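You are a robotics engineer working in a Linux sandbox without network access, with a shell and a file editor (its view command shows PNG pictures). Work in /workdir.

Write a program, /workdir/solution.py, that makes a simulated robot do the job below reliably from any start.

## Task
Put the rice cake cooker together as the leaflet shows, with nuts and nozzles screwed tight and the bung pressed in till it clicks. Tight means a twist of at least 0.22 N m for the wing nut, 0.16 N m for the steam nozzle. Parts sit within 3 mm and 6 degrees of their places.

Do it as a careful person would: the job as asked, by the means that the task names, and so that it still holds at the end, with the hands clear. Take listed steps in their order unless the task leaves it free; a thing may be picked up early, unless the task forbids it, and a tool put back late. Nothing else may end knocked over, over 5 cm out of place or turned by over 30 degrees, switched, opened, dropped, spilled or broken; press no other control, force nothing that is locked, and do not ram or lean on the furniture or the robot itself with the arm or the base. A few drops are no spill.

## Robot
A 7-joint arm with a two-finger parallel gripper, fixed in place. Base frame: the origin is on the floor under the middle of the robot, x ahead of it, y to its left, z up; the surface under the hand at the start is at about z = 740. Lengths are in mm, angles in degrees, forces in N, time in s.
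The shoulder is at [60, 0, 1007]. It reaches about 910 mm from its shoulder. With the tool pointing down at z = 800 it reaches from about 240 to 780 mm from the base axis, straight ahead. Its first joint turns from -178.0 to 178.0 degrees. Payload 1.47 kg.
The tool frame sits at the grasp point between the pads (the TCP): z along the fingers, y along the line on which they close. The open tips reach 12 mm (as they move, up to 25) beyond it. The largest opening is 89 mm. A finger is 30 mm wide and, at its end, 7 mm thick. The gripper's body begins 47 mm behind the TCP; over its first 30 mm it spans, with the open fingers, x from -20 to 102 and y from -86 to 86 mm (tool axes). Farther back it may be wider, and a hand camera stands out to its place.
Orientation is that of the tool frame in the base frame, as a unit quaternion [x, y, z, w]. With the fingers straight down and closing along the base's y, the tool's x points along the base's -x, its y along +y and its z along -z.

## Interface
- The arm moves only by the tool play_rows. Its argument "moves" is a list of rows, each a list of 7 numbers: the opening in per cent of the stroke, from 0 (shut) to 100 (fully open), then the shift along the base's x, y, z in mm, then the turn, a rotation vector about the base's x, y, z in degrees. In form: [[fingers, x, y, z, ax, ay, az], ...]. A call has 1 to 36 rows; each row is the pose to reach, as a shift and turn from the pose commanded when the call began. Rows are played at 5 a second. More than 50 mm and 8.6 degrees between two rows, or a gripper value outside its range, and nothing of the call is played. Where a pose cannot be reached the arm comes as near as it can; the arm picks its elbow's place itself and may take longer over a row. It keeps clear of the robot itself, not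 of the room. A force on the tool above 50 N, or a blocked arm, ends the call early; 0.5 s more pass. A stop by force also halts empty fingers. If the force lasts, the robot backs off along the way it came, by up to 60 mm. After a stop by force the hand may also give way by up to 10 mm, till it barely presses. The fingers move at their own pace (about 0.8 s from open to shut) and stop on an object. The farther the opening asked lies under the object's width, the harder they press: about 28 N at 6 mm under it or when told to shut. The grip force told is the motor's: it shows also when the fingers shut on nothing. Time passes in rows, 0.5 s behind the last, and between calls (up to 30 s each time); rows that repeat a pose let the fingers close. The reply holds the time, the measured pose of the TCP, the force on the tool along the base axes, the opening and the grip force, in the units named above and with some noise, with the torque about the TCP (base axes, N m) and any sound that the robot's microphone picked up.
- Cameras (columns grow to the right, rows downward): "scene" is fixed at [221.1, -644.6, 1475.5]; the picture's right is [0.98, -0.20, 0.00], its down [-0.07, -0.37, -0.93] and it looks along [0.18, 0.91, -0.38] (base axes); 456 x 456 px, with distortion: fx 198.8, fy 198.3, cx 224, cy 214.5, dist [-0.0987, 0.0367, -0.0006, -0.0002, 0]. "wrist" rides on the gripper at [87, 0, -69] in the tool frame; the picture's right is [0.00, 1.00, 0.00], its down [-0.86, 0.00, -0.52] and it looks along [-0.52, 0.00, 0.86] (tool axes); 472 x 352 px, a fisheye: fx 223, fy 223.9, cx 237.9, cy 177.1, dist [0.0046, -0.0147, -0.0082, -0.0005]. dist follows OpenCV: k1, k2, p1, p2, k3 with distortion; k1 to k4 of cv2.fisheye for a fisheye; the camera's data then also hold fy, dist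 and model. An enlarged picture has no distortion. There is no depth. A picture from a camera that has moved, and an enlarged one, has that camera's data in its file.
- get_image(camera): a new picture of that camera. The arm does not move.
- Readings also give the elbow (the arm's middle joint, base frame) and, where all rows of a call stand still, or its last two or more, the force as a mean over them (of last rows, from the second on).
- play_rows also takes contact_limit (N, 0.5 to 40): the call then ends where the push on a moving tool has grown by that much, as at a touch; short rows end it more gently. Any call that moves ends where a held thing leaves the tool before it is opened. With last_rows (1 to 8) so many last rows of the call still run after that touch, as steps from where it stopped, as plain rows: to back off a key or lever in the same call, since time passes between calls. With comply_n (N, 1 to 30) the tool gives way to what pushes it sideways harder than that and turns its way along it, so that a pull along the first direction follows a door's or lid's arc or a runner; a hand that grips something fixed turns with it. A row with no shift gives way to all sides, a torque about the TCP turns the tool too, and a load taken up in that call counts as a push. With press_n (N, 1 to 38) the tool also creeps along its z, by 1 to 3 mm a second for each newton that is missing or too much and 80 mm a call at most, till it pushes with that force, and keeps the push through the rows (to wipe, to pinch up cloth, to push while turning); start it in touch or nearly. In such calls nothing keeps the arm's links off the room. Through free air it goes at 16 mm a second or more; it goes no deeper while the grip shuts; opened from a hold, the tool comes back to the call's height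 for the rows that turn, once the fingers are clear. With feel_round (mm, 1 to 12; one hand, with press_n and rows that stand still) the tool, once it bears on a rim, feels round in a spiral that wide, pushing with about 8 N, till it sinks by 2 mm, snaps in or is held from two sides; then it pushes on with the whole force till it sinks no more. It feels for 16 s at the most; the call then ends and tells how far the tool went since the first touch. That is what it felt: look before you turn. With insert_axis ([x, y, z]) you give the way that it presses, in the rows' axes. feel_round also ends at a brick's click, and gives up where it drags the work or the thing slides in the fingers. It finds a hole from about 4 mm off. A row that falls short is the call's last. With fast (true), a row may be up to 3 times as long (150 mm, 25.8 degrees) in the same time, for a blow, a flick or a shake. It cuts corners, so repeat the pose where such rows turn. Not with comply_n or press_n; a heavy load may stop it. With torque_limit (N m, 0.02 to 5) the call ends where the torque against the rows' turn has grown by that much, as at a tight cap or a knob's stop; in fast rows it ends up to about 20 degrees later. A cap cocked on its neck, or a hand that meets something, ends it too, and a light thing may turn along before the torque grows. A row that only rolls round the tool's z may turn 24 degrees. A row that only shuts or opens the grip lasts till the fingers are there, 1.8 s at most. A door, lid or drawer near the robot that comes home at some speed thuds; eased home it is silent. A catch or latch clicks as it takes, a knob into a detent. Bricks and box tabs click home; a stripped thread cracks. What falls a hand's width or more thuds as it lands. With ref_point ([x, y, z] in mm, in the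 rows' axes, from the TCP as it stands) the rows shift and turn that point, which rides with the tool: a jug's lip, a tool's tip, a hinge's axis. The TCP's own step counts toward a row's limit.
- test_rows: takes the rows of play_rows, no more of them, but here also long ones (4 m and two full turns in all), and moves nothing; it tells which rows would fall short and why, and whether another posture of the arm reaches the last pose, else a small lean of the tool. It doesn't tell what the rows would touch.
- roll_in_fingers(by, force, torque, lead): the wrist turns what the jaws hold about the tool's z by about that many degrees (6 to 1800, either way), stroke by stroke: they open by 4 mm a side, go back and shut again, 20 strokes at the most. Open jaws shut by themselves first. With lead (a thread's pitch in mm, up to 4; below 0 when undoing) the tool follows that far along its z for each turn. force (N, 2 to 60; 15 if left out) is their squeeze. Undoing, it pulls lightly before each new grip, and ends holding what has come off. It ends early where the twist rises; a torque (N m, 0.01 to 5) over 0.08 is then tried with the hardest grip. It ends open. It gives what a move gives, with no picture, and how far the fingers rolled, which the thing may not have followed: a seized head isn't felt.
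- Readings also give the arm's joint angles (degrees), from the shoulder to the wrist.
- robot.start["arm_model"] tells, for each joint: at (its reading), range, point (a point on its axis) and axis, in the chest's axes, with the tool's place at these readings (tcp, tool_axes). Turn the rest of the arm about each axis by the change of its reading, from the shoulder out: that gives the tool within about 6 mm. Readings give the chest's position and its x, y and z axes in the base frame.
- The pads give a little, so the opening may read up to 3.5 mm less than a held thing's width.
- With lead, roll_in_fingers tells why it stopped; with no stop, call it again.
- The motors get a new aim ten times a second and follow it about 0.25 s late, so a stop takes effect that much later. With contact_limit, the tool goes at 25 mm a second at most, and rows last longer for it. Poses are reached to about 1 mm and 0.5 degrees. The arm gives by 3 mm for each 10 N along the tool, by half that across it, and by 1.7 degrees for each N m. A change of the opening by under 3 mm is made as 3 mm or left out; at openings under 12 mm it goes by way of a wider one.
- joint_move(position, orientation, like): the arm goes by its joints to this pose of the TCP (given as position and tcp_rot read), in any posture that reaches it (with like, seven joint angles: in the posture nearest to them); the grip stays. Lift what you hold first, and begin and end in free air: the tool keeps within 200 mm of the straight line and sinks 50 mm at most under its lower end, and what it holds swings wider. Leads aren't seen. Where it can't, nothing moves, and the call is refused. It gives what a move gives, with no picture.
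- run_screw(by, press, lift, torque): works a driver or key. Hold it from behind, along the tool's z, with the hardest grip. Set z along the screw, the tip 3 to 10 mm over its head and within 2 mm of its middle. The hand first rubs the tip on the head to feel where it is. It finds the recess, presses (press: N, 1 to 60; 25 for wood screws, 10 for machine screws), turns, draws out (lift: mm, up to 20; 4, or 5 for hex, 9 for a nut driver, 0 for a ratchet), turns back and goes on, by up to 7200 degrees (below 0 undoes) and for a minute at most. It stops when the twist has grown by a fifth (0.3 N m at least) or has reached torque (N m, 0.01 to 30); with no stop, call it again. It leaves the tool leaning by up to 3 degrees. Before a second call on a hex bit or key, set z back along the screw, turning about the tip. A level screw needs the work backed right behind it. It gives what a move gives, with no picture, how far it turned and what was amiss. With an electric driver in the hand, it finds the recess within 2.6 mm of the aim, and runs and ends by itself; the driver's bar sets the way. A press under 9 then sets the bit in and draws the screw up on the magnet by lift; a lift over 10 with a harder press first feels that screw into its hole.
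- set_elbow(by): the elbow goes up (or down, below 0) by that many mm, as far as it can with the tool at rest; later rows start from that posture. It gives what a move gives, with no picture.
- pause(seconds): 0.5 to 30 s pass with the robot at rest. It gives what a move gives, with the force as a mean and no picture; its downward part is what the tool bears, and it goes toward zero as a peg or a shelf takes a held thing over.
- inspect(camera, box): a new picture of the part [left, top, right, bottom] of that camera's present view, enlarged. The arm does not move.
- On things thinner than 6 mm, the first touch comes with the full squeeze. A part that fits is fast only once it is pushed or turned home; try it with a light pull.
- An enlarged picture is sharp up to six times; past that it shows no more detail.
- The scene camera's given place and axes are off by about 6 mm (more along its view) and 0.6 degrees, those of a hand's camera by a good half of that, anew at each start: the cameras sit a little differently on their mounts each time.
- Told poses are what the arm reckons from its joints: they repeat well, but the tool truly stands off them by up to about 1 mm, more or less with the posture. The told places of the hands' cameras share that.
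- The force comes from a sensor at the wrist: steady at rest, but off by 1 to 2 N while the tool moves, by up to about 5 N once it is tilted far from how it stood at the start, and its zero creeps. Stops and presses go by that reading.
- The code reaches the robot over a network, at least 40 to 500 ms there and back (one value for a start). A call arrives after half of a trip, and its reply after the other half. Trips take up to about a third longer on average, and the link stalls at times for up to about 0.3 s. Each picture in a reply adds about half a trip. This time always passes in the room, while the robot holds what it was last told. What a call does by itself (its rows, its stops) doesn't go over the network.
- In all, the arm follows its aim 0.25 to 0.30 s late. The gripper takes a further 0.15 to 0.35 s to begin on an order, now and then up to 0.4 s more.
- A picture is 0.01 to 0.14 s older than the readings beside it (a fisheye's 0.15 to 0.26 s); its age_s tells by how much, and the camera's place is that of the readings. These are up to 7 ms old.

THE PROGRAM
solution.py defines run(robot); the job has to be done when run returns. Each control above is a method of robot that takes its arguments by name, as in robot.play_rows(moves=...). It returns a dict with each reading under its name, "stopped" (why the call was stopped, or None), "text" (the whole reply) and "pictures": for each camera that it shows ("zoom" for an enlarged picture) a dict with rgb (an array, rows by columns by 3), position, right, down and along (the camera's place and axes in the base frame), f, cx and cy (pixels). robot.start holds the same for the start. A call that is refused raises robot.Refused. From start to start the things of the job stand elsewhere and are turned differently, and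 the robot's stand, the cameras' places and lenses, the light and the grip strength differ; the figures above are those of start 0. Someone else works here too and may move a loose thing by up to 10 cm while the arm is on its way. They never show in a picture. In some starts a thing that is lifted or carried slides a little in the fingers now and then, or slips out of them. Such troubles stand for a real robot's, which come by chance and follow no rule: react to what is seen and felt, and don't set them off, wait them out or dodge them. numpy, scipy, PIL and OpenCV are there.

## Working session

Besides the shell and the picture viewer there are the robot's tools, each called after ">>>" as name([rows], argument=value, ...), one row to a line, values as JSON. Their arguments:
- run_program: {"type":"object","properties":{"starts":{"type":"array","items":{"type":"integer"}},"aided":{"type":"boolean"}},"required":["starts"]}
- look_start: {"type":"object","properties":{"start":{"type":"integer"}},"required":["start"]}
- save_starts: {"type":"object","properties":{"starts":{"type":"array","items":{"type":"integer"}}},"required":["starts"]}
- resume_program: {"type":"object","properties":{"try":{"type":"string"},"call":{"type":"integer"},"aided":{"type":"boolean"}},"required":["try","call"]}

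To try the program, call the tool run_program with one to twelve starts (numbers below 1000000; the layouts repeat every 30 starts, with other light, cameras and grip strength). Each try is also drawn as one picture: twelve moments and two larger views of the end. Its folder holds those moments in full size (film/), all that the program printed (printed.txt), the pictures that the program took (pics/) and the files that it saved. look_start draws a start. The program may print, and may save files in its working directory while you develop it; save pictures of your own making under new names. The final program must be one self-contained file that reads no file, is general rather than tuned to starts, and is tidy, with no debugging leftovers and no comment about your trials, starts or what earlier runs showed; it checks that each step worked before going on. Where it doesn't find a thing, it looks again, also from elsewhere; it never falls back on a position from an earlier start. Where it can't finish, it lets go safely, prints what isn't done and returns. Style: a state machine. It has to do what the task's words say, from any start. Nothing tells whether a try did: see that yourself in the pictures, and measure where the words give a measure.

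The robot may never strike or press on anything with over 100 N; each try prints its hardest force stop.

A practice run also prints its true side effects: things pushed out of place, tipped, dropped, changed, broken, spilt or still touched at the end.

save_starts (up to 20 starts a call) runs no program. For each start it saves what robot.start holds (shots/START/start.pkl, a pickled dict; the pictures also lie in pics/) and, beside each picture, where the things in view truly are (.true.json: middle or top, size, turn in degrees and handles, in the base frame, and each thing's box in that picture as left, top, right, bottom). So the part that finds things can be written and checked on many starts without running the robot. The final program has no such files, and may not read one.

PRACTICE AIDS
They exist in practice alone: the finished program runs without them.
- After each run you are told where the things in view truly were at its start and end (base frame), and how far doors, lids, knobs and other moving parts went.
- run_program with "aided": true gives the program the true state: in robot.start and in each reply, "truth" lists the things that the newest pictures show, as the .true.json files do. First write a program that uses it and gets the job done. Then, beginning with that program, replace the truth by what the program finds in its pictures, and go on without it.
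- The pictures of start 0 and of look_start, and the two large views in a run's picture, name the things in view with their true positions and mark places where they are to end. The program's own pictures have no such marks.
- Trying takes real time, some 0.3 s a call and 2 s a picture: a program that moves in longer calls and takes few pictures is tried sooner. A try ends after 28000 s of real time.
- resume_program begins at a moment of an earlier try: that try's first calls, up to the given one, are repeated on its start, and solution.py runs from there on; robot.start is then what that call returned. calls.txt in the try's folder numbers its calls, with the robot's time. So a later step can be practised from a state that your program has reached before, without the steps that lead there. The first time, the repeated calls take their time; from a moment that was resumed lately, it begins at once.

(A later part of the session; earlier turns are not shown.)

```bash
cd /workdir; ls; ls src dev; wc -l src/*; cat src/a_geom.py src/b_parts.py
```

```text
__pycache__
data
dev
pics
runs
shots
solution.py
src
start0
tmp
dev:
base0.py
build.sh
c1.py
c2.py
e1.py
e10.py
e11.py
e12.py
e13.py
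e14.py
e15.py
e16.py
e17.py
e18.py
e19.py
e2.py
e20.py
e21.py
e22.py
e3.py
e4.py
e5.py
e6.py
e7.py
e8.py
e9.py
fit0.py
j1.py
spy.py
x1.py
x2.py
x3.py
x4.py

src:
a_geom.py
b_parts.py
c_vision.py
d_arm.py
e_plan.py
f_job.py
  159 src/a_geom.py
  193 src/b_parts.py
  513 src/c_vision.py
  139 src/d_arm.py
  382 src/e_plan.py
  529 src/f_job.py
 1915 total
"""Puts the rice cake cooker together: plate, ring, lid, wing nuts, nozzles, bung, tubes.

Lengths are in mm and angles in degrees. A pose is a 4 x 4 matrix in the base frame.
"""
import functools
import itertools
import operator

import cv2
import numpy as np
from scipy.optimize import least_squares
from scipy.spatial.transform import Rotation

TABLE = 740.0
SHOULDER = np.array([60.0, 0.0, 1007.0])
WIDEST_AZIMUTH = 105  # Farther round, the arm meets the robot's mast.
FARTHEST_LEAN_BACK = -40  # Farther back, the upper arm meets the robot's body.
X, Y, Z = np.eye(3)
first = operator.itemgetter(0)


class Trouble(Exception):
    """A step did not go as planned."""


# ---------------------------------------------------------------- geometry

def unit(v):
    v = np.asarray(v, float)
    return v / np.linalg.norm(v)


def wrap(angle, period=360):
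    return (angle + period / 2) % period - period / 2


def heading(angle):
    return np.array([np.cos(np.radians(angle)), np.sin(np.radians(angle)), 0.0])


def bearing(v):
    return float(np.degrees(np.arctan2(v[1], v[0])))


def polar(azimuth, radius, z):
    """A point given round the shoulder's axis."""
    return heading(azimuth) * radius + [SHOULDER[0], SHOULDER[1], z]


def azimuth_of(point):
    return bearing(point - SHOULDER)


def flat(v):
    return float(np.hypot(v[0], v[1]))


def shift(v):
    pose = np.eye(4)
    pose[:3, 3] = v
    return pose


def turn(axis, angle=1.0):
    """The pose turned by angle times the length of axis."""
    pose = np.eye(4)
    pose[:3, :3] = cv2.Rodrigues(np.radians(angle) * np.asarray(axis, float))[0]
    return pose


def turn_about(point, axis, angle=1.0):
    return shift(point) @ turn(axis, angle) @ shift(-np.asarray(point, float))


def inverse(pose):
    return np.linalg.inv(pose)


def apply(pose, points):
    return np.asarray(points, float) @ pose[:3, :3].T + pose[:3, 3]


def place_of(pose):
    return pose[:3, 3].copy()


def rotation_between(a, b):
    """The rotation vector, in base axes, that takes pose a to pose b."""
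    return Rotation.from_matrix(b[:3, :3] @ a[:3, :3].T).as_rotvec(degrees=True)


def alike(a, b, distance, angle):
    return np.linalg.norm(a[:3, 3] - b[:3, 3]) < distance and np.linalg.norm(rotation_between(a, b)) < angle


def angle_between(u, v):
    return float(np.degrees(np.arccos(np.clip(unit(u) @ unit(v), -1, 1))))


def tool_pose(point, camera_side, lean=0.0, toward=0.0):
    """Fingers down at point, camera on that side, then leant so that the tips point toward a bearing."""
    return shift(point) @ turn(heading(toward - 90), lean) @ turn(Z, camera_side) @ turn(X, 180)


def circle(centre, radius, count):
    angles = np.linspace(0, 2 * np.pi, count, endpoint=False)
    return np.asarray(centre, float) + radius * np.c_[np.cos(angles), np.sin(angles), 0 * angles]


class Kinematics:
    """The arm as seven joint axes, from the model that the robot tells."""

    def __init__(self, start):
        model, chest = start["arm_model"], np.array(start["chest position"], float)
        self.rest = np.array(model["at"], float)
        self.limits = np.array(model["range"], float) + np.outer([4, 4, 4, 0, 4, 4, 4], [1, -1])
        self.limits[0] = -WIDEST_AZIMUTH - 3, WIDEST_AZIMUTH + 3
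        self.limits[1, 0] = FARTHEST_LEAN_BACK
        self.points = np.array(model["point"], float) + chest
        self.axes = np.array([unit(axis) for axis in model["axis"]])
        self.tool = shift(np.array(model["tcp"]) + chest)
        self.tool[:3, :3] = Rotation.from_matrix(np.array(model["tool_axes"]).T).as_matrix()

    def forward(self, joints):
        """The tool's pose, and a point and the direction of each joint axis."""
        rotation, offset, points, axes = np.eye(3), np.zeros(3), [], []
        for point, axis, angle in zip(self.points, self.axes, np.radians(joints - self.rest)):
            points.append(rotation @ point + offset)
            axes.append(rotation @ axis)
            rotation = rotation @ cv2.Rodrigues(axis * angle)[0]
            offset = points[-1] - rotation @ point
        pose = shift(offset)
        pose[:3, :3] = rotation
        return pose @ self.tool, np.array(points), np.array(axes)

    def solve(self, goal, seed=None):
        """Joint angles for the goal, with the elbow up and every joint in its range, or None."""
        if np.linalg.norm(apply(goal, [0, 0, -247]) - SHOULDER) > 730:
            return None
        joints = np.array([azimuth_of(place_of(goal)), 10, 0, 70, 0, 60, 0] if seed is None else seed, float)
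        if seed is None:
            joints[6] = rotation_between(self.forward(joints)[0], goal) @ -Z
        for step in range(40):
            pose, points, axes = self.forward(joints)
            error = np.r_[(goal[:3, 3] - pose[:3, 3]) / 300, cv2.Rodrigues(goal[:3, :3] @ pose[:3, :3].T)[0].ravel()]
            swing = -np.radians(joints[2]) * 0.7 * (seed is None and step < 20)
            if np.linalg.norm(error) < 5e-4 and abs(swing) < 0.01:
                return joints if ((joints > self.limits[:, 0]) & (joints < self.limits[:, 1])).all() else None
            jacobian = np.vstack([np.cross(axes, pose[:3, 3] - points).T / 300, axes.T])
            back = jacobian.T @ np.linalg.inv(jacobian @ jacobian.T + 1e-4 * np.eye(6))
            change = back @ error + (np.eye(7) - back @ jacobian)[:, 2] * swing
            joints = joints + np.degrees(change) * min(1, 0.5 / np.abs(change).max())
            joints[[4, 6]] = wrap(joints[[4, 6]])
        return None

    def solve_safely(self, goal, seed=None):
        """The same, but None also where the goal is within 4 mm of the edge of the arm's reach."""
        wrist = (apply(goal, [0, 0, -247]) - SHOULDER) * (1, 1, 0)
        return self.solve(shift(unit(wrist) * np.copysign(4, flat(wrist) - 400)) @ goal, seed)


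# ---------------------------------------------------------------- the parts and the hand

def turned(*profile, at=(0, 0)):
    """Points of a convex solid of revolution, from (radius, height) pairs."""
    return np.vstack([circle([*at, z], r, 36 if r > 30 else 20) for r, z in profile])


def block(xs, ys, zs, step=1000):
    """Points on the faces of a box."""
    grids = [np.linspace(min(a), max(a), int(np.ceil(np.ptp(a) / step)) + 1) for a in (xs, ys, zs)]
    points = np.stack(np.meshgrid(*grids), -1).reshape(-1, 3)
    return points[((points == points.min(0)) | (points == points.max(0))).any(1)]


def rim(radius, z, at=(0, 0)):
    """A round edge, as rows of a point and a tangent."""
    spokes = circle([0, 0, 0], 1, int(12 + radius))
    return np.c_[spokes * radius + [*at, z], np.cross(Z, spokes)]


def ridge(a, b, count):
    """A straight edge, as rows of a point and a tangent."""
    a, b = np.array(a, float), np.array(b, float)
    return np.c_[a + (np.arange(count)[:, None] + 0.5) / count * (b - a), np.tile(unit(b - a), (count, 1))]


def ears(half_width, reach, z):
    return [edge for s in (-1, 1) for edge in (
        ridge([-half_width + 2, s * reach, z], [half_width - 2, s * reach, z], 6),
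        ridge([-half_width, s * 91, z], [-half_width, s * (reach - 2), z], 6),
        ridge([half_width, s * 91, z], [half_width, s * (reach - 2), z], 6))]


class Kind:
    """A part's shape, in a frame with the origin under its middle and z up.

    solids are convex pieces, rims and soles are sharp edges seen from above and below, outlined picks the
    solids whose silhouettes count as edges, toned those that stand out from the table,
    marks are the round patches (tone, inner radius, outer radius, height) that give it away,
    rests are the other ways it can lie (tilt, roll), and period is the turn after which it
    looks the same (0 for a round part).
    """

    def __init__(self, name, marks, solids, rims=(), soles=(), outlined=slice(None), toned=slice(None), rests=(), period=0):
        self.name, self.marks, self.solids, self.toned, self.period = name, marks, solids, toned, period
        self.rims, self.soles = (np.vstack([np.zeros((0, 6)), *edges]) for edges in (rims, soles))
        self.outlined = solids[outlined]
        self.points = np.vstack(solids)
        self.middle = np.array([0, 0, self.points[:, 2].max() / 2])
        self.radius = np.linalg.norm(self.points - self.middle, axis=1).max()
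        self.rests = [(0, 0), *rests]

    def resting(self, point, yaw=0.0, tilt=0.0, roll=0.0):
        """Its pose on the table with its middle over point; if it lies, its top points along yaw."""
        pose = turn(Z, yaw) @ turn(Y, tilt) @ turn(Z, roll) @ shift(-self.middle)
        return shift([point[0], point[1], TABLE - apply(pose, self.points)[:, 2].min()]) @ pose


WING = [(8.3, 3.5), (17, 8), (19.7, 15.7), (17, 22.5), (11.2, 21.3), (7, 11)]
STUDS = [(0, -100), (0, 100)]
SPIGOTS = [(0, 0), (-50, 0), (50, 0)]
FILLER = (-112, 0)

DRUM = Kind(
    "drum", [("grey", 68, 86, 99)],
    [*(turned((3.8, 107), (3.8, 119), at=at) for at in STUDS), turned((72, 0), (72, 96)), turned((86, 96), (86, 100)),
     *(block((-11, 11), (s * 88, s * 110), (94, 98)) for s in (-1, 1)), turned((14, 55), (14, 99), at=FILLER),
     block((-100, -72), (-8, 8), (55, 75)), *(block((72, 120), (0, s * 32), (60, 85)) for s in (-1, 1))],
    [rim(86, 99.3), rim(68, 103), rim(14, 99, FILLER), rim(8.5, 99, FILLER), *ears(11, 110, 98)],
    outlined=slice(0, 2), period=360)
PLATE = Kind(
    "splash plate", [("grey", 15, 65, 32)],
    [turned((9.7, 77), (9.7, 92)), turned((2.8, 32), (2.8, 77)), turned((65, 0), (65, 32))],
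    [rim(65, 32)], outlined=slice(0, 2))
RING = Kind(
    "sealing ring", [("red", 70, 85, 8)],
    [turned((85, 0), (85, 8))], [rim(84.6, 8), rim(70.8, 8)], outlined=slice(0, 0))
LID = Kind(
    "lid", [("grey", 0, 86, 4)],
    [*(turned((11, 12), (11, 22.7), at=at) for at in SPIGOTS), *(turned((5.7, 23), (5.7, 30), at=at) for at in SPIGOTS),
     turned((86, 0), (86, 3)), turned((70, 3), (50, 8), (20, 11)),
     *(block((-13, 13), (s * 86, s * 112), (0, 3)) for s in (-1, 1))],
    [rim(86, 3), *ears(13, 112, 3), *(rim(4.4, 3, at) for at in STUDS), *(rim(2.5, 30, at) for at in SPIGOTS)],
    outlined=slice(0, 3), period=180)
NUT = Kind(
    "wing nut", [("grey", 0, 15, 10)],
    [turned((8.5, 0), (8.5, 11)), *(np.array([(x, s * r, z) for r, z in WING for x in (-2.2, 2.2)]) for s in (-1, 1))],
    [rim(8.5, 11), rim(4.9, 11)], [rim(8.5, 0), rim(4.9, 0)],
    rests=[(90, 0), (90, 20), (90, -20), (118.7, 0), (180, 0)], period=180)
NOZZLE = Kind(
    "steam nozzle", [("brass", 0, 13, 12)],
    [turned((13, 0), (13, 13.5)), turned((9.5, 13.5), (9.5, 30), (5.7, 40))], rests=[(101.5, 0)])
BUNG = Kind(
    "bung", [("tan", 0, 12, 24)],
    [turned((7.4, 0), (8.5, 4), (8.5, 12)), turned((13, 12), (13, 26), (10.2, 30))],
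    [rim(10.2, 30)], [rim(7.4, 0)], toned=slice(1, 2), rests=[(64, 0), (90, 0), (180, 0)])
TUBE = Kind(
    "bamboo tube", [("purple", 0, 16, 55), ("tan", 8, 16, 110)],
    [turned((15, 0), (15.8, 12), (16.1, 55), (15.8, 98), (15, 110))],
    [rim(15, 110), rim(10.15, 110)], [rim(15, 0), rim(10.15, 0)], rests=[(90, 0)])
SEARCH_ORDER = (RING, PLATE, LID, TUBE, NOZZLE, BUNG, NUT)


class Thing:
    """A part where it is believed to be."""

    def __init__(self, kind, pose):
        self.kind, self.pose = kind, pose

    @property
    def middle(self):
        return apply(self.pose, self.kind.middle)

    @property
    def tilt(self):
        return angle_between(self.pose[:3, 2], Z)

    @property
    def yaw(self):
        return bearing(self.pose[:3, 1]) - 90

    @property
    def rolled(self):
        """Whether it lies with one wing down."""
        return self.kind is NUT and abs(self.pose[2, 1]) > 0.15

    def solids(self):
        return [apply(self.pose, solid) for solid in self.kind.solids]

    def posts(self):
        """Upright cylinders round its solids, as rows of x, y, radius, bottom, top."""
        rows = []
        for points in self.solids():
            low, high = points.min(0), points.max(0)
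            centre = (low + high)[:2] / 2
            rows.append([*centre, np.linalg.norm(points[:, :2] - centre, axis=1).max(), low[2], high[2]])
        return np.array(rows)


class Backdrop:
    """Something that is not bare table in a picture, and that hides no part."""

    def posts(self):
        return np.zeros((0, 5))


class Leaflet(Backdrop):
    """The card that leans back on the table; its frame has x along the foot and y toward the back."""
    HALF_WIDTH, HEIGHT, LEAN_BACK, DEPTH = 210, 266, 134, 193

    def __init__(self, pose):
        self.pose = pose

    def solids(self):
        side = [(0, 0), (self.LEAN_BACK, self.HEIGHT), (self.DEPTH, 0)]
        return [apply(self.pose, [(s * self.HALF_WIDTH, y, z) for y, z in side for s in (-1, 1)])]

    def distances(self, points):
        x, y, z = apply(inverse(self.pose), points).T
        face = (z * self.LEAN_BACK - y * self.HEIGHT) / np.hypot(self.LEAN_BACK, self.HEIGHT)
        return np.max([np.abs(x) - self.HALF_WIDTH, face, z - self.HEIGHT], axis=0)


CAMERA_PLACE = np.array([87.0, 0.0, -69.0])
CAMERA_AXIS = unit([-0.5174, 0.0, 0.8558])
STROKE = 88.8


def finger_reach(opening):
    """How far the tips stand beyond the TCP."""
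    return float(np.interp(opening, [0, 20, 40, 60, 75, STROKE], [24.3, 25, 24, 21, 17, 12]))


def finger_solids(opening):
    tip, inner = finger_reach(opening), opening / 2
    elbow = [np.interp(opening, [0, 24, 40, 60, STROKE], values) for values in ([54, 64, 71, 78, 87], [-36, -40, -45, -51, -65])]
    linkage = [(inner, tip - 38), (inner + 18, tip - 38), (inner + 39, tip - 58), elbow, (52, elbow[1] - 30)]
    linkage = np.array([(x, *point) for a, b in zip(linkage, linkage[1:]) for point in np.linspace(a, b, 4) for x in (-15, 0, 15)])
    return [solid * (1, s, 1) for s in (-1, 1) for solid in (
        block((-15, 15), (inner, inner + 7), (tip - 11, tip), 7.5),
        block((-15, 15), (inner, inner + 14), (tip - 38, tip - 11), 8), linkage)]


BODY_SOLIDS = [block((-25, 25), (-52, 52), (-75, -45), 13), block((-38, 38), (-52, 52), (-150, -75), 15),
               block((-57, -33), (-18, 18), (-118, -78), 12)]
CAMERA_SOLIDS = [block((76, 110), (-15, 15), (-98, -62), 12), block((38, 96), (-12, 12), (-150, -98), 13)]


@functools.lru_cache
def hand_points(opening):
    return np.vstack(finger_solids(opening) + BODY_SOLIDS + CAMERA_SOLIDS)
```

```bash
cd /workdir; cat src/c_vision.py
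```

```text
# ---------------------------------------------------------------- pictures

def ramp(values, low, high):
    return np.clip((values - low) / (high - low), 0, 1)


def log_tones(rgb):
    """Per pixel: warmth (red against green), yellowness and brightness, all as logarithms."""
    red, green, blue = cv2.split(np.log(cv2.GaussianBlur(rgb.astype(np.float32), (0, 0), 0.8) + 6))
    return np.dstack([red - green + 0.35 * (blue - green), green - blue, green])


def white_point(rgb):
    """The warmth and yellowness that this camera gives to grey things."""
    tones = log_tones(rgb)
    tones, white = tones[tones[..., 2] > 4.2][:, :2], np.array([0.01, 0.07])
    for width in (0.13, 0.07, 0.07):
        white = np.median(tones[(np.abs(tones - white) < (width, 0.22)).all(axis=1)], axis=0)
    return white


class Lens:
    """What is learnt about the wrist camera: how it sits on its mount, and its colour cast."""

    def __init__(self, start):
        shot = start["pictures"]["wrist"]
        self.focus, self.centre = shot["f"], np.array([shot["cx"], shot["cy"]])
        self.size = np.array(shot["rgb"].shape[1::-1])
        self.white = white_point(shot["rgb"])
        self.mount = np.zeros(6)
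        tool = shift(start["position"])
        tool[:3, :3] = Rotation.from_quat(start["tcp_rot"]).as_matrix()
        self.on_tool = inverse(tool) @ camera_pose(shot)

    def box(self, tool, points):
        """The square of the fisheye's view whose enlargement takes in these points, as far as it can."""
        if points is None:
            return [int(v) for v in (self.size[0] / 2 - 150, 8, self.size[0] / 2 + 150, 308)]
        seen = apply(inverse(tool @ self.on_tool), points)
        slopes = np.clip(seen[:, :2] / np.maximum(seen[:, 2:], 5), (-1.3, -1.0), (1.3, 0.75))
        wanted = np.r_[(slopes.min(0) + slopes.max(0)) / 2, np.ptp(slopes, axis=0).max()]

        def miss(square):
            corners = (square[:2] + square[2] * np.array([(1, 1), (1, -1), (-1, 1), (-1, -1)]) - self.centre) / self.focus
            angles = np.linalg.norm(corners, axis=1, keepdims=True) + 1e-9
            shown = corners * np.tan(np.minimum(1.02 * angles, 1.4)) / angles
            return np.r_[(shown.min(0) + shown.max(0)) / 2, np.ptp(shown, axis=0).max()] - wanted

        *centre, half = least_squares(miss, [*self.centre, 60], bounds=([0, 0, 40], [*self.size, 150])).x
        centre = np.clip(centre, half, self.size - half)
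        return [int(v) for v in (*(centre - half), *(centre + half))]


def camera_pose(shot):
    pose = shift(shot["position"])
    pose[:3, :3] = Rotation.from_matrix(np.array([shot["right"], shot["down"], shot["along"]]).T).as_matrix()
    return pose


def nudge(values):
    """A small change of pose: three shifts, then a rotation vector."""
    return shift(values[:3]) @ turn(values[3:])


class Picture:
    """An enlarged wrist picture, split into the tones of the parts."""

    def __init__(self, shot, lens, opening):
        self.lens, self.told = lens, camera_pose(shot)
        self.tool = self.told @ inverse(lens.on_tool)
        self.matrix = np.array([[shot["f"], 0, shot["cx"]], [0, shot["f"], shot["cy"]], [0, 0, 1]])
        self.rgb = shot["rgb"]
        self.smooth = cv2.GaussianBlur(np.sqrt(self.rgb.astype(np.float32) * 255), (0, 0), 0.8)
        warm, yellow, light = cv2.split(log_tones(self.rgb))
        warm, yellow = warm - lens.white[0], yellow - lens.white[1]
        wood = ramp(warm, 0.06, 0.13) * ramp(-warm, -0.44, -0.36) * ramp(yellow, -0.06, 0.02) * ramp(-yellow, -1.05, -0.85)
        light -= np.median(light[wood > 0.9]) if wood.mean() > 0.05 else 4.4
        wood *= ramp(light, -1.2, -0.8)
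        self.tones = {
            "wood": wood,
            "other": 1 - wood,
            "grey": ramp(-warm, -0.12, -0.06) * ramp(-yellow, -0.24, -0.14) * ramp(light, -0.9, -0.4),
            "red": ramp(warm, 0.38, 0.5) * ramp(yellow, -0.1, 0),
            "brass": np.maximum(ramp(-warm, -0.17, -0.1) * ramp(yellow, 0.3, 0.45), ramp(yellow, 0.85, 1.05)),
            "tan": ramp(-warm, -0.14, -0.08) * ramp(yellow, 0.12, 0.2) * ramp(-yellow, -0.6, -0.45) * ramp(light, 0, 0.3),
            "purple": ramp(warm, 0.08, 0.16) * ramp(-yellow, 0.05, 0.2) * ramp(light, -1.7, -1.3)}
        self.tones = {name: layer.astype(np.float32) for name, layer in self.tones.items()}
        self.fingers = self.cover([apply(self.tool, solid) for solid in finger_solids(opening) + BODY_SOLIDS], 3)

    @property
    def camera(self):
        return self.told @ nudge(self.lens.mount)

    def project(self, points, camera=None):
        seen = apply(inverse(self.camera if camera is None else camera), points)
        return (seen / np.maximum(seen[:, 2:], 5) @ self.matrix.T)[:, :2]

    def cover(self, solids, margin):
        """1 where the solids, grown by margin mm, are seen."""
        mask = np.zeros(self.rgb.shape[:2], np.uint8)
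        for points in solids:
            depths = apply(inverse(self.camera), points)[:, 2]
            if (depths > 10).sum() > 2:
                hull = cv2.convexHull(np.round(self.project(points[depths > 10])).astype(np.int32))
                cv2.fillConvexPoly(mask, hull, 1)
                cv2.polylines(mask, [hull], True, 1, 1 + int(2 * margin * self.matrix[0, 0] / max(depths.mean(), 80)))
        return mask

    def open_view(self, others, margin=3):
        """1 where neither the hand nor those things are in the picture."""
        solids = [solid for thing in others for solid in thing.solids()]
        return 1 - (self.fingers | self.cover(solids, margin)).astype(np.float32)

    def from_above(self, layer, grid, height):
        """The layer laid onto a level grid at that height, and 0 off the picture."""
        plane = np.array([[grid.cell, 0, grid.corner[0]], [0, grid.cell, grid.corner[1]], [0, 0, height], [0, 0, 1]])
        seen = inverse(self.camera)[:3] @ plane
        columns, rows = grid.size
        ahead = seen[2, 0] * np.arange(columns) + seen[2, 1] * np.arange(rows)[:, None] + seen[2, 2] > 0
        flags = cv2.INTER_LINEAR | cv2.WARP_INVERSE_MAP
        return cv2.warpPerspective(layer, self.matrix @ seen, grid.size, flags=flags) * ahead

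    def find_edges(self, points, tangents, reach):
        """The nearest strong edge across each point, within reach pixels: places, normals, strengths."""
        pixels = self.project(points)
        along = self.project(points + 0.1 * tangents) - pixels
        along /= np.linalg.norm(along, axis=1, keepdims=True) + 1e-12
        normals = np.c_[along[:, 1], -along[:, 0]]
        offsets = np.arange(-reach - 1, reach + 1.01, 0.5)
        line = pixels[:, None] + offsets[:, None] * normals[:, None]
        profile = sum(cv2.remap(self.smooth, (line + k * along[:, None]).astype(np.float32), None, cv2.INTER_LINEAR,
                                borderMode=cv2.BORDER_REPLICATE) for k in (-1.5, 0, 1.5)) / 3
        slope = np.linalg.norm(profile[:, 2:] - profile[:, :-2], axis=2)
        before, middle, after, offsets = slope[:, :-2], slope[:, 1:-1], slope[:, 2:], offsets[2:-2]
        peaks = middle * (middle >= after) * (middle > before)
        best = np.arange(len(points)), np.argmax(peaks * np.exp(-(offsets / reach) ** 2), axis=1)
        curve = np.minimum(before[best] - 2 * middle[best] + after[best], -1e-6)
        found = offsets[best[1]] + np.clip(0.25 * (before[best] - after[best]) / curve, -0.5, 0.5)
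        return pixels + found[:, None] * normals, normals, peaks[best]


class Grid:
    """Square cells on a level plane."""

    def __init__(self, centre, half_sizes, cell):
        counts = np.ceil(np.broadcast_to(half_sizes, 2) / cell).astype(int)
        self.cell, self.size = cell, tuple(int(n) for n in 2 * counts + 1)
        self.corner = np.asarray(centre[:2], float) - counts * cell

    def cells(self, points):
        return (np.asarray(points)[..., :2] - self.corner) / self.cell

    def peak(self, scores):
        _, score, _, cell = cv2.minMaxLoc(scores)
        return score, np.array([*(self.corner + np.array(cell) * self.cell), TABLE])

    def annulus(self, inner, outer):
        steps = np.arange(-int(outer / self.cell), int(outer / self.cell) + 1) * self.cell
        radii = np.hypot(steps, steps[:, None])
        kernel = ((radii >= inner) & (radii <= outer)).astype(np.float32)
        return kernel / kernel.sum()


def correlate(layer, kernel):
    return cv2.filter2D(layer, -1, kernel, borderType=cv2.BORDER_CONSTANT)


# ---------------------------------------------------------------- fitting shapes to pictures

def in_sight(points, eye, posts):
    """Whether the line from each point to the eye passes all the posts."""
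    if not len(posts):
        return np.ones(len(points), bool)
    way = eye - points
    centre = posts[:, :2] - points[:, None, :2]
    enter = np.maximum((posts[:, 3] + 0.3 - points[:, 2:]) / way[:, 2:], 0)
    leave = np.minimum((posts[:, 4] - 1.2 - points[:, 2:]) / way[:, 2:], 1)
    nearest = np.einsum("pqk,pk->pq", centre, way[:, :2]) / (way[:, :2] ** 2).sum(1, keepdims=True).clip(1e-6)
    gaps = np.linalg.norm(np.clip(nearest, enter, leave)[..., None] * way[:, None, :2] - centre, axis=2)
    return ~((enter < leave) & (gaps < posts[:, 2] - 0.5)).any(1)


def outline(picture, solids):
    """The solids' joint silhouette, as rows of a point and a tangent."""
    corners = [picture.project(points).astype(np.float32) for points in solids]
    orders = [cv2.convexHull(pixels, returnPoints=False).ravel() for pixels in corners]
    hulls = [pixels[order] for pixels, order in zip(corners, orders)]
    rows = [np.zeros((0, 6))]
    for points, order, own in zip(solids, orders, hulls):
        for a, b in zip(points[order], np.roll(points[order], -1, axis=0)):
            edge = ridge(a, b, max(1, int(np.linalg.norm(b - a) / 2)))
            rows.append(edge[[all(hull is own or cv2.pointPolygonTest(hull, tuple(pixel), True) < -1.5 for hull in hulls)
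                              for pixel in picture.project(edge[:, :3])]])
    return np.vstack(rows)


def visible_edges(picture, things, others):
    """The things' edges that the picture should show, and their share of all edges."""
    eye, shown, total = place_of(picture.camera), [], 0
    for thing in things:
        facing = unit(eye - thing.middle) @ thing.pose[:3, 2]
        rims = thing.kind.rims if facing > 0.25 else thing.kind.soles if facing < -0.25 else np.zeros((0, 6))
        rims = np.c_[apply(thing.pose, rims[:, :3]), rims[:, 3:] @ thing.pose[:3, :3].T]
        edges = np.vstack([rims, outline(picture, [apply(thing.pose, solid) for solid in thing.kind.outlined])])
        posts = [other.posts() for other in [*things, *others] if other is not thing]
        shown.append(edges[in_sight(edges[:, :3], eye, np.vstack([np.zeros((0, 5)), *posts]))])
        total += len(edges)
    edges = np.vstack(shown)
    columns, rows = np.round(picture.project(edges[:, :3])).astype(int).T
    height, width = picture.fingers.shape
    inside = (columns > 3) & (columns < width - 4) & (rows > 3) & (rows < height - 4)
    edges = edges[inside][picture.fingers[rows[inside], columns[inside]] == 0]
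    return edges, len(edges) / total


def fit_edges(pictures, things, others, spreads, reaches=(4, 2.5, 1.5, 1), frame=None, calibrate=False):
    """Moves the things, as one body, onto their edges in the pictures.

    spreads says how far they may move along and round each axis of frame; reaches are the
    search widths in mm, more in far views. With calibrate the camera's mount is fitted too. Returns the share
    of the visible edge points that found an edge, and how many these were.
    """
    lens = pictures[0].lens
    frame = shift(things[0].middle) if frame is None else frame
    spreads = np.r_[spreads, np.array([4, 4, 8, 0.5, 0.5, 0.5]) * calibrate]
    free, values = spreads > 0, np.zeros(12)
    poses, mount = [thing.pose for thing in things], lens.mount

    def motion(values):
        return frame @ nudge(values[:6]) @ inverse(frame)

    def misses(chosen):
        trial = values.copy()
        trial[free] = chosen
        move = motion(trial) @ inverse(motion(values))
        return np.concatenate([0.3 * chosen / spreads[free]] + [
            ((picture.project(apply(move, points), picture.told @ nudge(mount + trial[6:])) - found) * normals).sum(1) / scale
            for picture, points, found, normals, scale in matches])

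    for reach in reaches:
        matches, expected = [], 0
        for picture in pictures:
            edges, _ = visible_edges(picture, things, others)
            if len(edges):
                distance = np.linalg.norm(edges[:, :3].mean(0) - place_of(picture.camera))
                scale = picture.matrix[0, 0] / min(distance, 240)
                found, normals, strengths = picture.find_edges(edges[:, :3], edges[:, 3:], max(2.0, reach * scale))
                strong = strengths > 4
                matches.append((picture, edges[strong, :3], found[strong], normals[strong], scale))
                expected += len(edges)
        if sum(len(match[1]) for match in matches) < 12:
            return 0.0, 0
        result = least_squares(misses, values[free], loss="cauchy", f_scale=reach / 4, max_nfev=12)
        values[free] = result.x
        lens.mount = mount + values[6:]
        for thing, pose in zip(things, poses):
            thing.pose = motion(values) @ pose
    hits = int((np.abs(result.fun[free.sum():]) < 0.6 * reaches[-1]).sum())
    return hits / expected, hits


ON_TABLE = (10, 10, 0, 0, 0, 15)


def fit_held(picture, thing):
    """The held thing, fitted anew from several ways that it may have slid in the fingers, and its share of edges."""
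    kind, grip = thing.kind, picture.tool @ shift(Z * 18)
    spreads = (4, 0.3, 4, 3 if kind is RING else 0.3, 6, 8 if kind in (LID, RING) else 0)
    slides = [(0, 0, 0, 0, 0, 0), (0, 0, 4, 0, 0, 0), (0, 0, 2, 0, 6, 0), (0, 0, 2, 0, -6, 0)]
    slides += [(0, 0, 0, 0, 0, yaw) for yaw in (-10, -5, 5, 10) if kind is LID]
    fits = []
    for slide in slides:
        seen = Thing(kind, grip @ nudge(slide) @ inverse(grip) @ thing.pose)
        share, _ = fit_edges([picture], [seen], [], spreads, (4, 2.5, 1.5, 1) if kind.radius > 60 else (2.5, 1.5, 1), grip)
        fits.append((share + 0.05 * (not fits), seen))
    return max(fits, key=first)


def fit_seated(pictures, thing, others):
    """A part on the cooker, fitted anew from several ways that it may have stuck, and its share of edges."""
    starts, fits = [shift(Z * height) for height in (0, 4, 8, 14)], []
    if thing.kind is TUBE:
        starts += [shift(Z * 8) @ turn_about(apply(thing.pose, Z * 8), axis, 10) for axis in circle(0 * Z, 1, 10)]
    for start in starts:
        seen = Thing(thing.kind, start @ thing.pose)
        share, _ = fit_edges(pictures, [seen], others, (3, 3, 3, 4, 4, 10 * bool(thing.kind.period)), (3, 2, 1.2, 1))
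        fits.append((share + 0.05 * (not fits), seen))
    return max(fits, key=first)


def evidence(picture, kind):
    """How much each pixel looks like a small part of that kind."""
    if kind is TUBE:
        return picture.tones["other"] * (1 - picture.tones["grey"])
    return np.maximum(picture.tones[kind.marks[0][0]], 0.5 * picture.tones["other"])


def match_silhouettes(pictures, kind, point, reach, others):
    """Poses within reach of point whose silhouettes suit the pictures, with their scores, the best first.

    There is one for each way of resting and each sixth of a turn.
    """
    grid, stencil = Grid(point, reach + 1.6 * kind.radius + 8, 1.0), Grid(point, 1.6 * kind.radius + 6, 1.0)
    within = grid.cells(point)
    near = np.hypot(np.arange(grid.size[0]) - within[0], np.arange(grid.size[1])[:, None] - within[1]) <= reach
    views, best = [(picture, evidence(picture, kind) - 0.4, picture.open_view(others)) for picture in pictures], {}

    def shadow(solids, eye, height):
        mask = np.zeros(stencil.size[::-1], np.uint8)
        for points in solids:
            cells = stencil.cells(eye + (points - eye) * (eye[2] - height) / (eye[2] - points[:, 2:]))
            cv2.fillConvexPoly(mask, cv2.convexHull(np.round(16 * cells - 0.5).astype(np.int32)), 1, shift=4)
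        return mask.astype(np.float32)

    for tilt, roll in kind.rests:
        height = apply(kind.resting(point, 0, tilt), kind.middle)[2]
        layers = [(place_of(picture.camera), picture.from_above(layer * seen, grid, height),
                   picture.from_above(seen, grid, height)) for picture, layer, seen in views]
        for yaw in range(0, max(kind.period, 1) if tilt % 180 == 0 else 360, 10):
            solids = Thing(kind, kind.resting(point, yaw, tilt, roll)).solids()
            total, weight = 0, 0
            for eye, layer, seen in layers:
                inside, whole = shadow(solids[kind.toned], eye, height), shadow(solids, eye, height)
                band = cv2.dilate(inside, cv2.getStructuringElement(cv2.MORPH_ELLIPSE, (11, 11))) * (1 - whole)
                inside, band = inside / max(inside.sum(), 1), band / max(band.sum(), 1)
                total, weight = total + correlate(layer, inside - band), weight + correlate(seen, (inside + band) / 2)
            score, found = grid.peak(total / np.maximum(weight, 0.8) * near)
            if score >= best.get((tilt, roll, yaw // 60), [-1])[0]:
                best[tilt, roll, yaw // 60] = score, Thing(kind, kind.resting(found, yaw, tilt, roll))
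    return sorted(best.values(), key=first, reverse=True)


def fit_resting(pictures, guess, others, widely=False):
    """A part that rests on the table, fitted to its edges, and their share."""
    kind, lying, thing = guess.kind, 45 < guess.tilt < 135, Thing(guess.kind, guess.pose)
    spreads = (10, 10, 0, 8 * (kind is NUT and abs(thing.tilt - 90) < 5), 0, 15 * bool(kind.period or lying))
    reaches = (9, 6, 4, 2.5, 1.5, 1) if widely or kind.radius > 60 else (3, 2, 1.2, 1)
    return fit_edges(pictures, [thing], others, spreads, reaches, shift(thing.middle) @ turn(Z, thing.yaw))[0], thing


def recognise(pictures, guess, reach, others):
    """The part within reach of the guess, however it rests, and its share of edges."""
    kind, (share, seen) = guess.kind, fit_resting(pictures, guess, others)
    if kind.radius < 60 and share < 0.93:
        matches = match_silhouettes(pictures, kind, guess.middle, reach, others)
        starts = [Thing(kind, shift(offset) @ guess.pose) for offset in circle(0 * Z, 5, 4)]
        starts += [thing for score, thing in matches[:14] if score > max(0.15, matches[0][0] - 0.2)]
        for widely in (False, True):
            other_share, other = max((fit_resting(pictures, start, others, widely) for start in starts), key=first)
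            if other_share > share + 0.03:
                share, seen = other_share, other
            if share > 0.8:
                break
    if seen.tilt < 45 and guess.tilt < 45:
        seen.pose = seen.pose @ turn(Z, guess.yaw - seen.yaw + (wrap(seen.yaw - guess.yaw, kind.period) if kind.period else 0))
    return share, seen


def match_yaw(pictures, things):
    """Turns the things round the first one's axis until its ears, filler and handle show."""
    base = things[0]
    ends = [(0, s * y, 3 if base.kind is LID else 98) for s in (-1, 1) for y in (94, 98, 102, 106)]
    spots = np.array([(x + dx, y, z) for x, y, z in ends for dx in (-8, 0, 8)], float)
    if base.kind is DRUM:
        spots = np.vstack([spots, circle([*FILLER, 99], 11, 20)])
    views = [(picture, picture.tones["grey"] - picture.tones["wood"], picture.open_view([])) for picture in pictures]

    def score(yaw):
        total = 0
        for picture, layer, seen in views:
            for side, weight in ((0, 1), (-14, -0.5), (14, -0.5)):
                pixels = picture.project(apply(base.pose @ turn(Z, yaw + side), spots)).astype(np.float32)[None]
                total += weight * cv2.remap(layer * seen, pixels, None, cv2.INTER_LINEAR).sum()
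        return total

    move = turn_about(place_of(base.pose), Z, max(np.arange(0, base.kind.period, 2), key=score))
    for thing in things:
        thing.pose = move @ thing.pose


# ---------------------------------------------------------------- the table as a whole

TABLE_GRID = Grid((350, 0), (750, 1100), 3.0)


def mosaic(pictures, tone, height, others=()):
    """The tone on a level plane, averaged over the pictures, and how well each cell was seen."""
    total = weight = 0
    for picture in pictures:
        rows, columns = np.indices(picture.fingers.shape)
        rays = np.dstack([columns, rows, np.ones_like(rows)]) @ (picture.camera[:3, :3] @ inverse(picture.matrix)).T
        steep = (np.clip(-rays[..., 2] / np.linalg.norm(rays, axis=2), 0, 1) ** 4).astype(np.float32)
        seen = picture.open_view(others, 6) * steep
        total = total + picture.from_above(picture.tones[tone] * seen, TABLE_GRID, height)
        weight = weight + picture.from_above(seen, TABLE_GRID, height)
    return total / np.maximum(weight, 0.1), weight


def table_top(pictures):
    """The cells of the table, whatever stands on it."""
    wood = (mosaic(pictures, "wood", TABLE)[0] > 0.6).astype(np.uint8)
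    wood = cv2.morphologyEx(wood, cv2.MORPH_OPEN, np.ones((3, 3), np.uint8))
    broad = cv2.morphologyEx(wood, cv2.MORPH_OPEN, np.ones((9, 9), np.uint8))
    count, labels, stats, _ = cv2.connectedComponentsWithStats(cv2.dilate(broad, np.ones((41, 41), np.uint8)))
    if count < 2:
        raise Trouble("the table is not in view")
    cells = cv2.findNonZero(broad * (labels == 1 + np.argmax(stats[1:, cv2.CC_STAT_AREA])))
    top = np.zeros_like(wood)
    cv2.fillConvexPoly(top, cv2.convexHull(cells), 1)
    return top


class Floor(Backdrop):
    """All that lies beyond the table's edges, as strips level with the table."""

    def __init__(self, top):
        cells = cv2.approxPolyDP(cv2.convexHull(cv2.findNonZero(top)), 1, True)[:, 0]
        corners = np.c_[cells * TABLE_GRID.cell + TABLE_GRID.corner, np.full(len(cells), TABLE)]
        self.strips = []
        for a, b in zip(corners, np.roll(corners, -1, axis=0)):
            out = np.cross(unit(b - a), Z)
            out *= np.sign(out @ (a - corners.mean(0)))
            self.strips.append(np.array([p + out * d for p in np.linspace(a, b, 25) for d in (2, 60, 120)]))

    def solids(self):
        return self.strips


def find_leaflet(pictures):
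    """The leaflet, by its foot: a straight pale edge with wood before it and at both ends."""
    coarse = [cv2.resize(mosaic(pictures, tone, TABLE)[0], None, fx=0.5, fy=0.5, interpolation=cv2.INTER_AREA)
              for tone in ("grey", "wood")]
    cell, half = 2 * TABLE_GRID.cell, Leaflet.HALF_WIDTH
    steps = np.arange(-46, 47) * cell
    rows, columns = np.indices(coarse[0].shape)
    places = np.dstack([columns, rows]) * cell + TABLE_GRID.corner + cell / 4
    best = 0.0, None
    for yaw in np.arange(-180, 180, 3):
        along, back = heading(yaw)[:2], heading(yaw + 90)[:2]
        x, y = (steps * way[0] + steps[:, None] * way[1] for way in (along, back))
        patches = ((np.abs(x) < half) & (y > 0) & (y < 36), (np.abs(x) < half) & (y < 0) & (y > -36),
                   (np.abs(np.abs(x) - half - 30) < 25) & (np.abs(y) < 15))
        card, before, ends = (patch.astype(np.float32) / patch.sum() for patch in patches)
        scores = (correlate(coarse[0], card) + correlate(coarse[1], before + ends)) / 3
        _, score, _, (column, row) = cv2.minMaxLoc(scores * ((places - SHOULDER[:2]) @ back > 400))
        if score > best[0]:
            best = score, Leaflet(shift([*places[row, column], TABLE]) @ turn(Z, yaw))
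    return best[1] if best[0] > 0.78 else None


def find_disc(pictures, kind, foot, others, top):
    """The best place for a big round part with its foot at that height, and its score."""
    tone, inner, outer, height = kind.marks[0]
    scores = correlate(mosaic(pictures, tone, foot + height, others)[0], TABLE_GRID.annulus(inner + 2, outer - 2))
    scores -= correlate(mosaic(pictures, tone, foot + height)[0], TABLE_GRID.annulus(outer + 4, outer + 16))
    return TABLE_GRID.peak(scores * top)


def best_views(pictures, point, others, count=2):
    """The pictures that show the point most nearly from above."""
    def merit(picture):
        pixels = picture.project(circle(point, 25, 12)).astype(np.float32)[None]
        share = cv2.remap(picture.open_view(others), pixels, None, cv2.INTER_NEAREST).mean()
        return share * unit(place_of(picture.camera) - point)[2] ** 3

    merits = [merit(picture) for picture in pictures]
    return [pictures[k] for k in np.argsort(merits)[::-1][:count] if merits[k] >= 0.5 * max(merits)]


def find_small(pictures, kind, count, others, top):
    """Candidates for small parts of a kind: blobs of its tone, with the scores of their silhouettes."""
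    scores, found = 0, []
    for tone, inner, outer, height in kind.marks:
        layer = mosaic(pictures, tone, TABLE + height, others)[0]
        blob = correlate(layer, TABLE_GRID.annulus(inner, outer)) - correlate(layer, TABLE_GRID.annulus(outer + 12, outer + 24))
        scores = scores + blob.clip(0) * top
    for _ in range(count + 3):
        score, point = TABLE_GRID.peak(scores)
        if score < 0.05:
            break
        cv2.circle(scores, tuple(int(c) for c in np.round(TABLE_GRID.cells(point))), int(30 / TABLE_GRID.cell), 0, -1)
        views = best_views(pictures, point + kind.middle, others)
        found.append(match_silhouettes(views, kind, point, 30 if kind is TUBE else 12, others)[0])
    return sorted(found, key=first, reverse=True)


def find_loose(pictures, counts, others, top):
    """The loose parts on the table, each masking the search for the next, and the doubtful candidates."""
    found, doubtful = [], []
    for kind, count in counts.items():
        if kind is NOZZLE:
            others = [*others, Floor(top)]
        if not count:
            continue
        if kind.radius > 60:
            score, point = find_disc(pictures, kind, TABLE, others + found, top)
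            candidates = [(score, Thing(kind, kind.resting(point)))]
            if kind.period:
                match_yaw(best_views(pictures, point, [], 3), [candidates[0][1]])
        else:
            candidates = find_small(pictures, kind, count, others + found, top)
        for score, thing in candidates:
            if score > 0.2 and is_new(thing, found, count):
                (found if score > (0.5 if kind is TUBE else 0.6) else doubtful).append(thing)
    return found, doubtful


def is_new(thing, known, count):
    """Whether the thing can be one more of count such parts."""
    like = [other for other in known if other.kind is thing.kind]
    return len(like) < count and all(flat(thing.middle - other.middle) > 0.8 * max(other.kind.radius, 28) for other in like)
```

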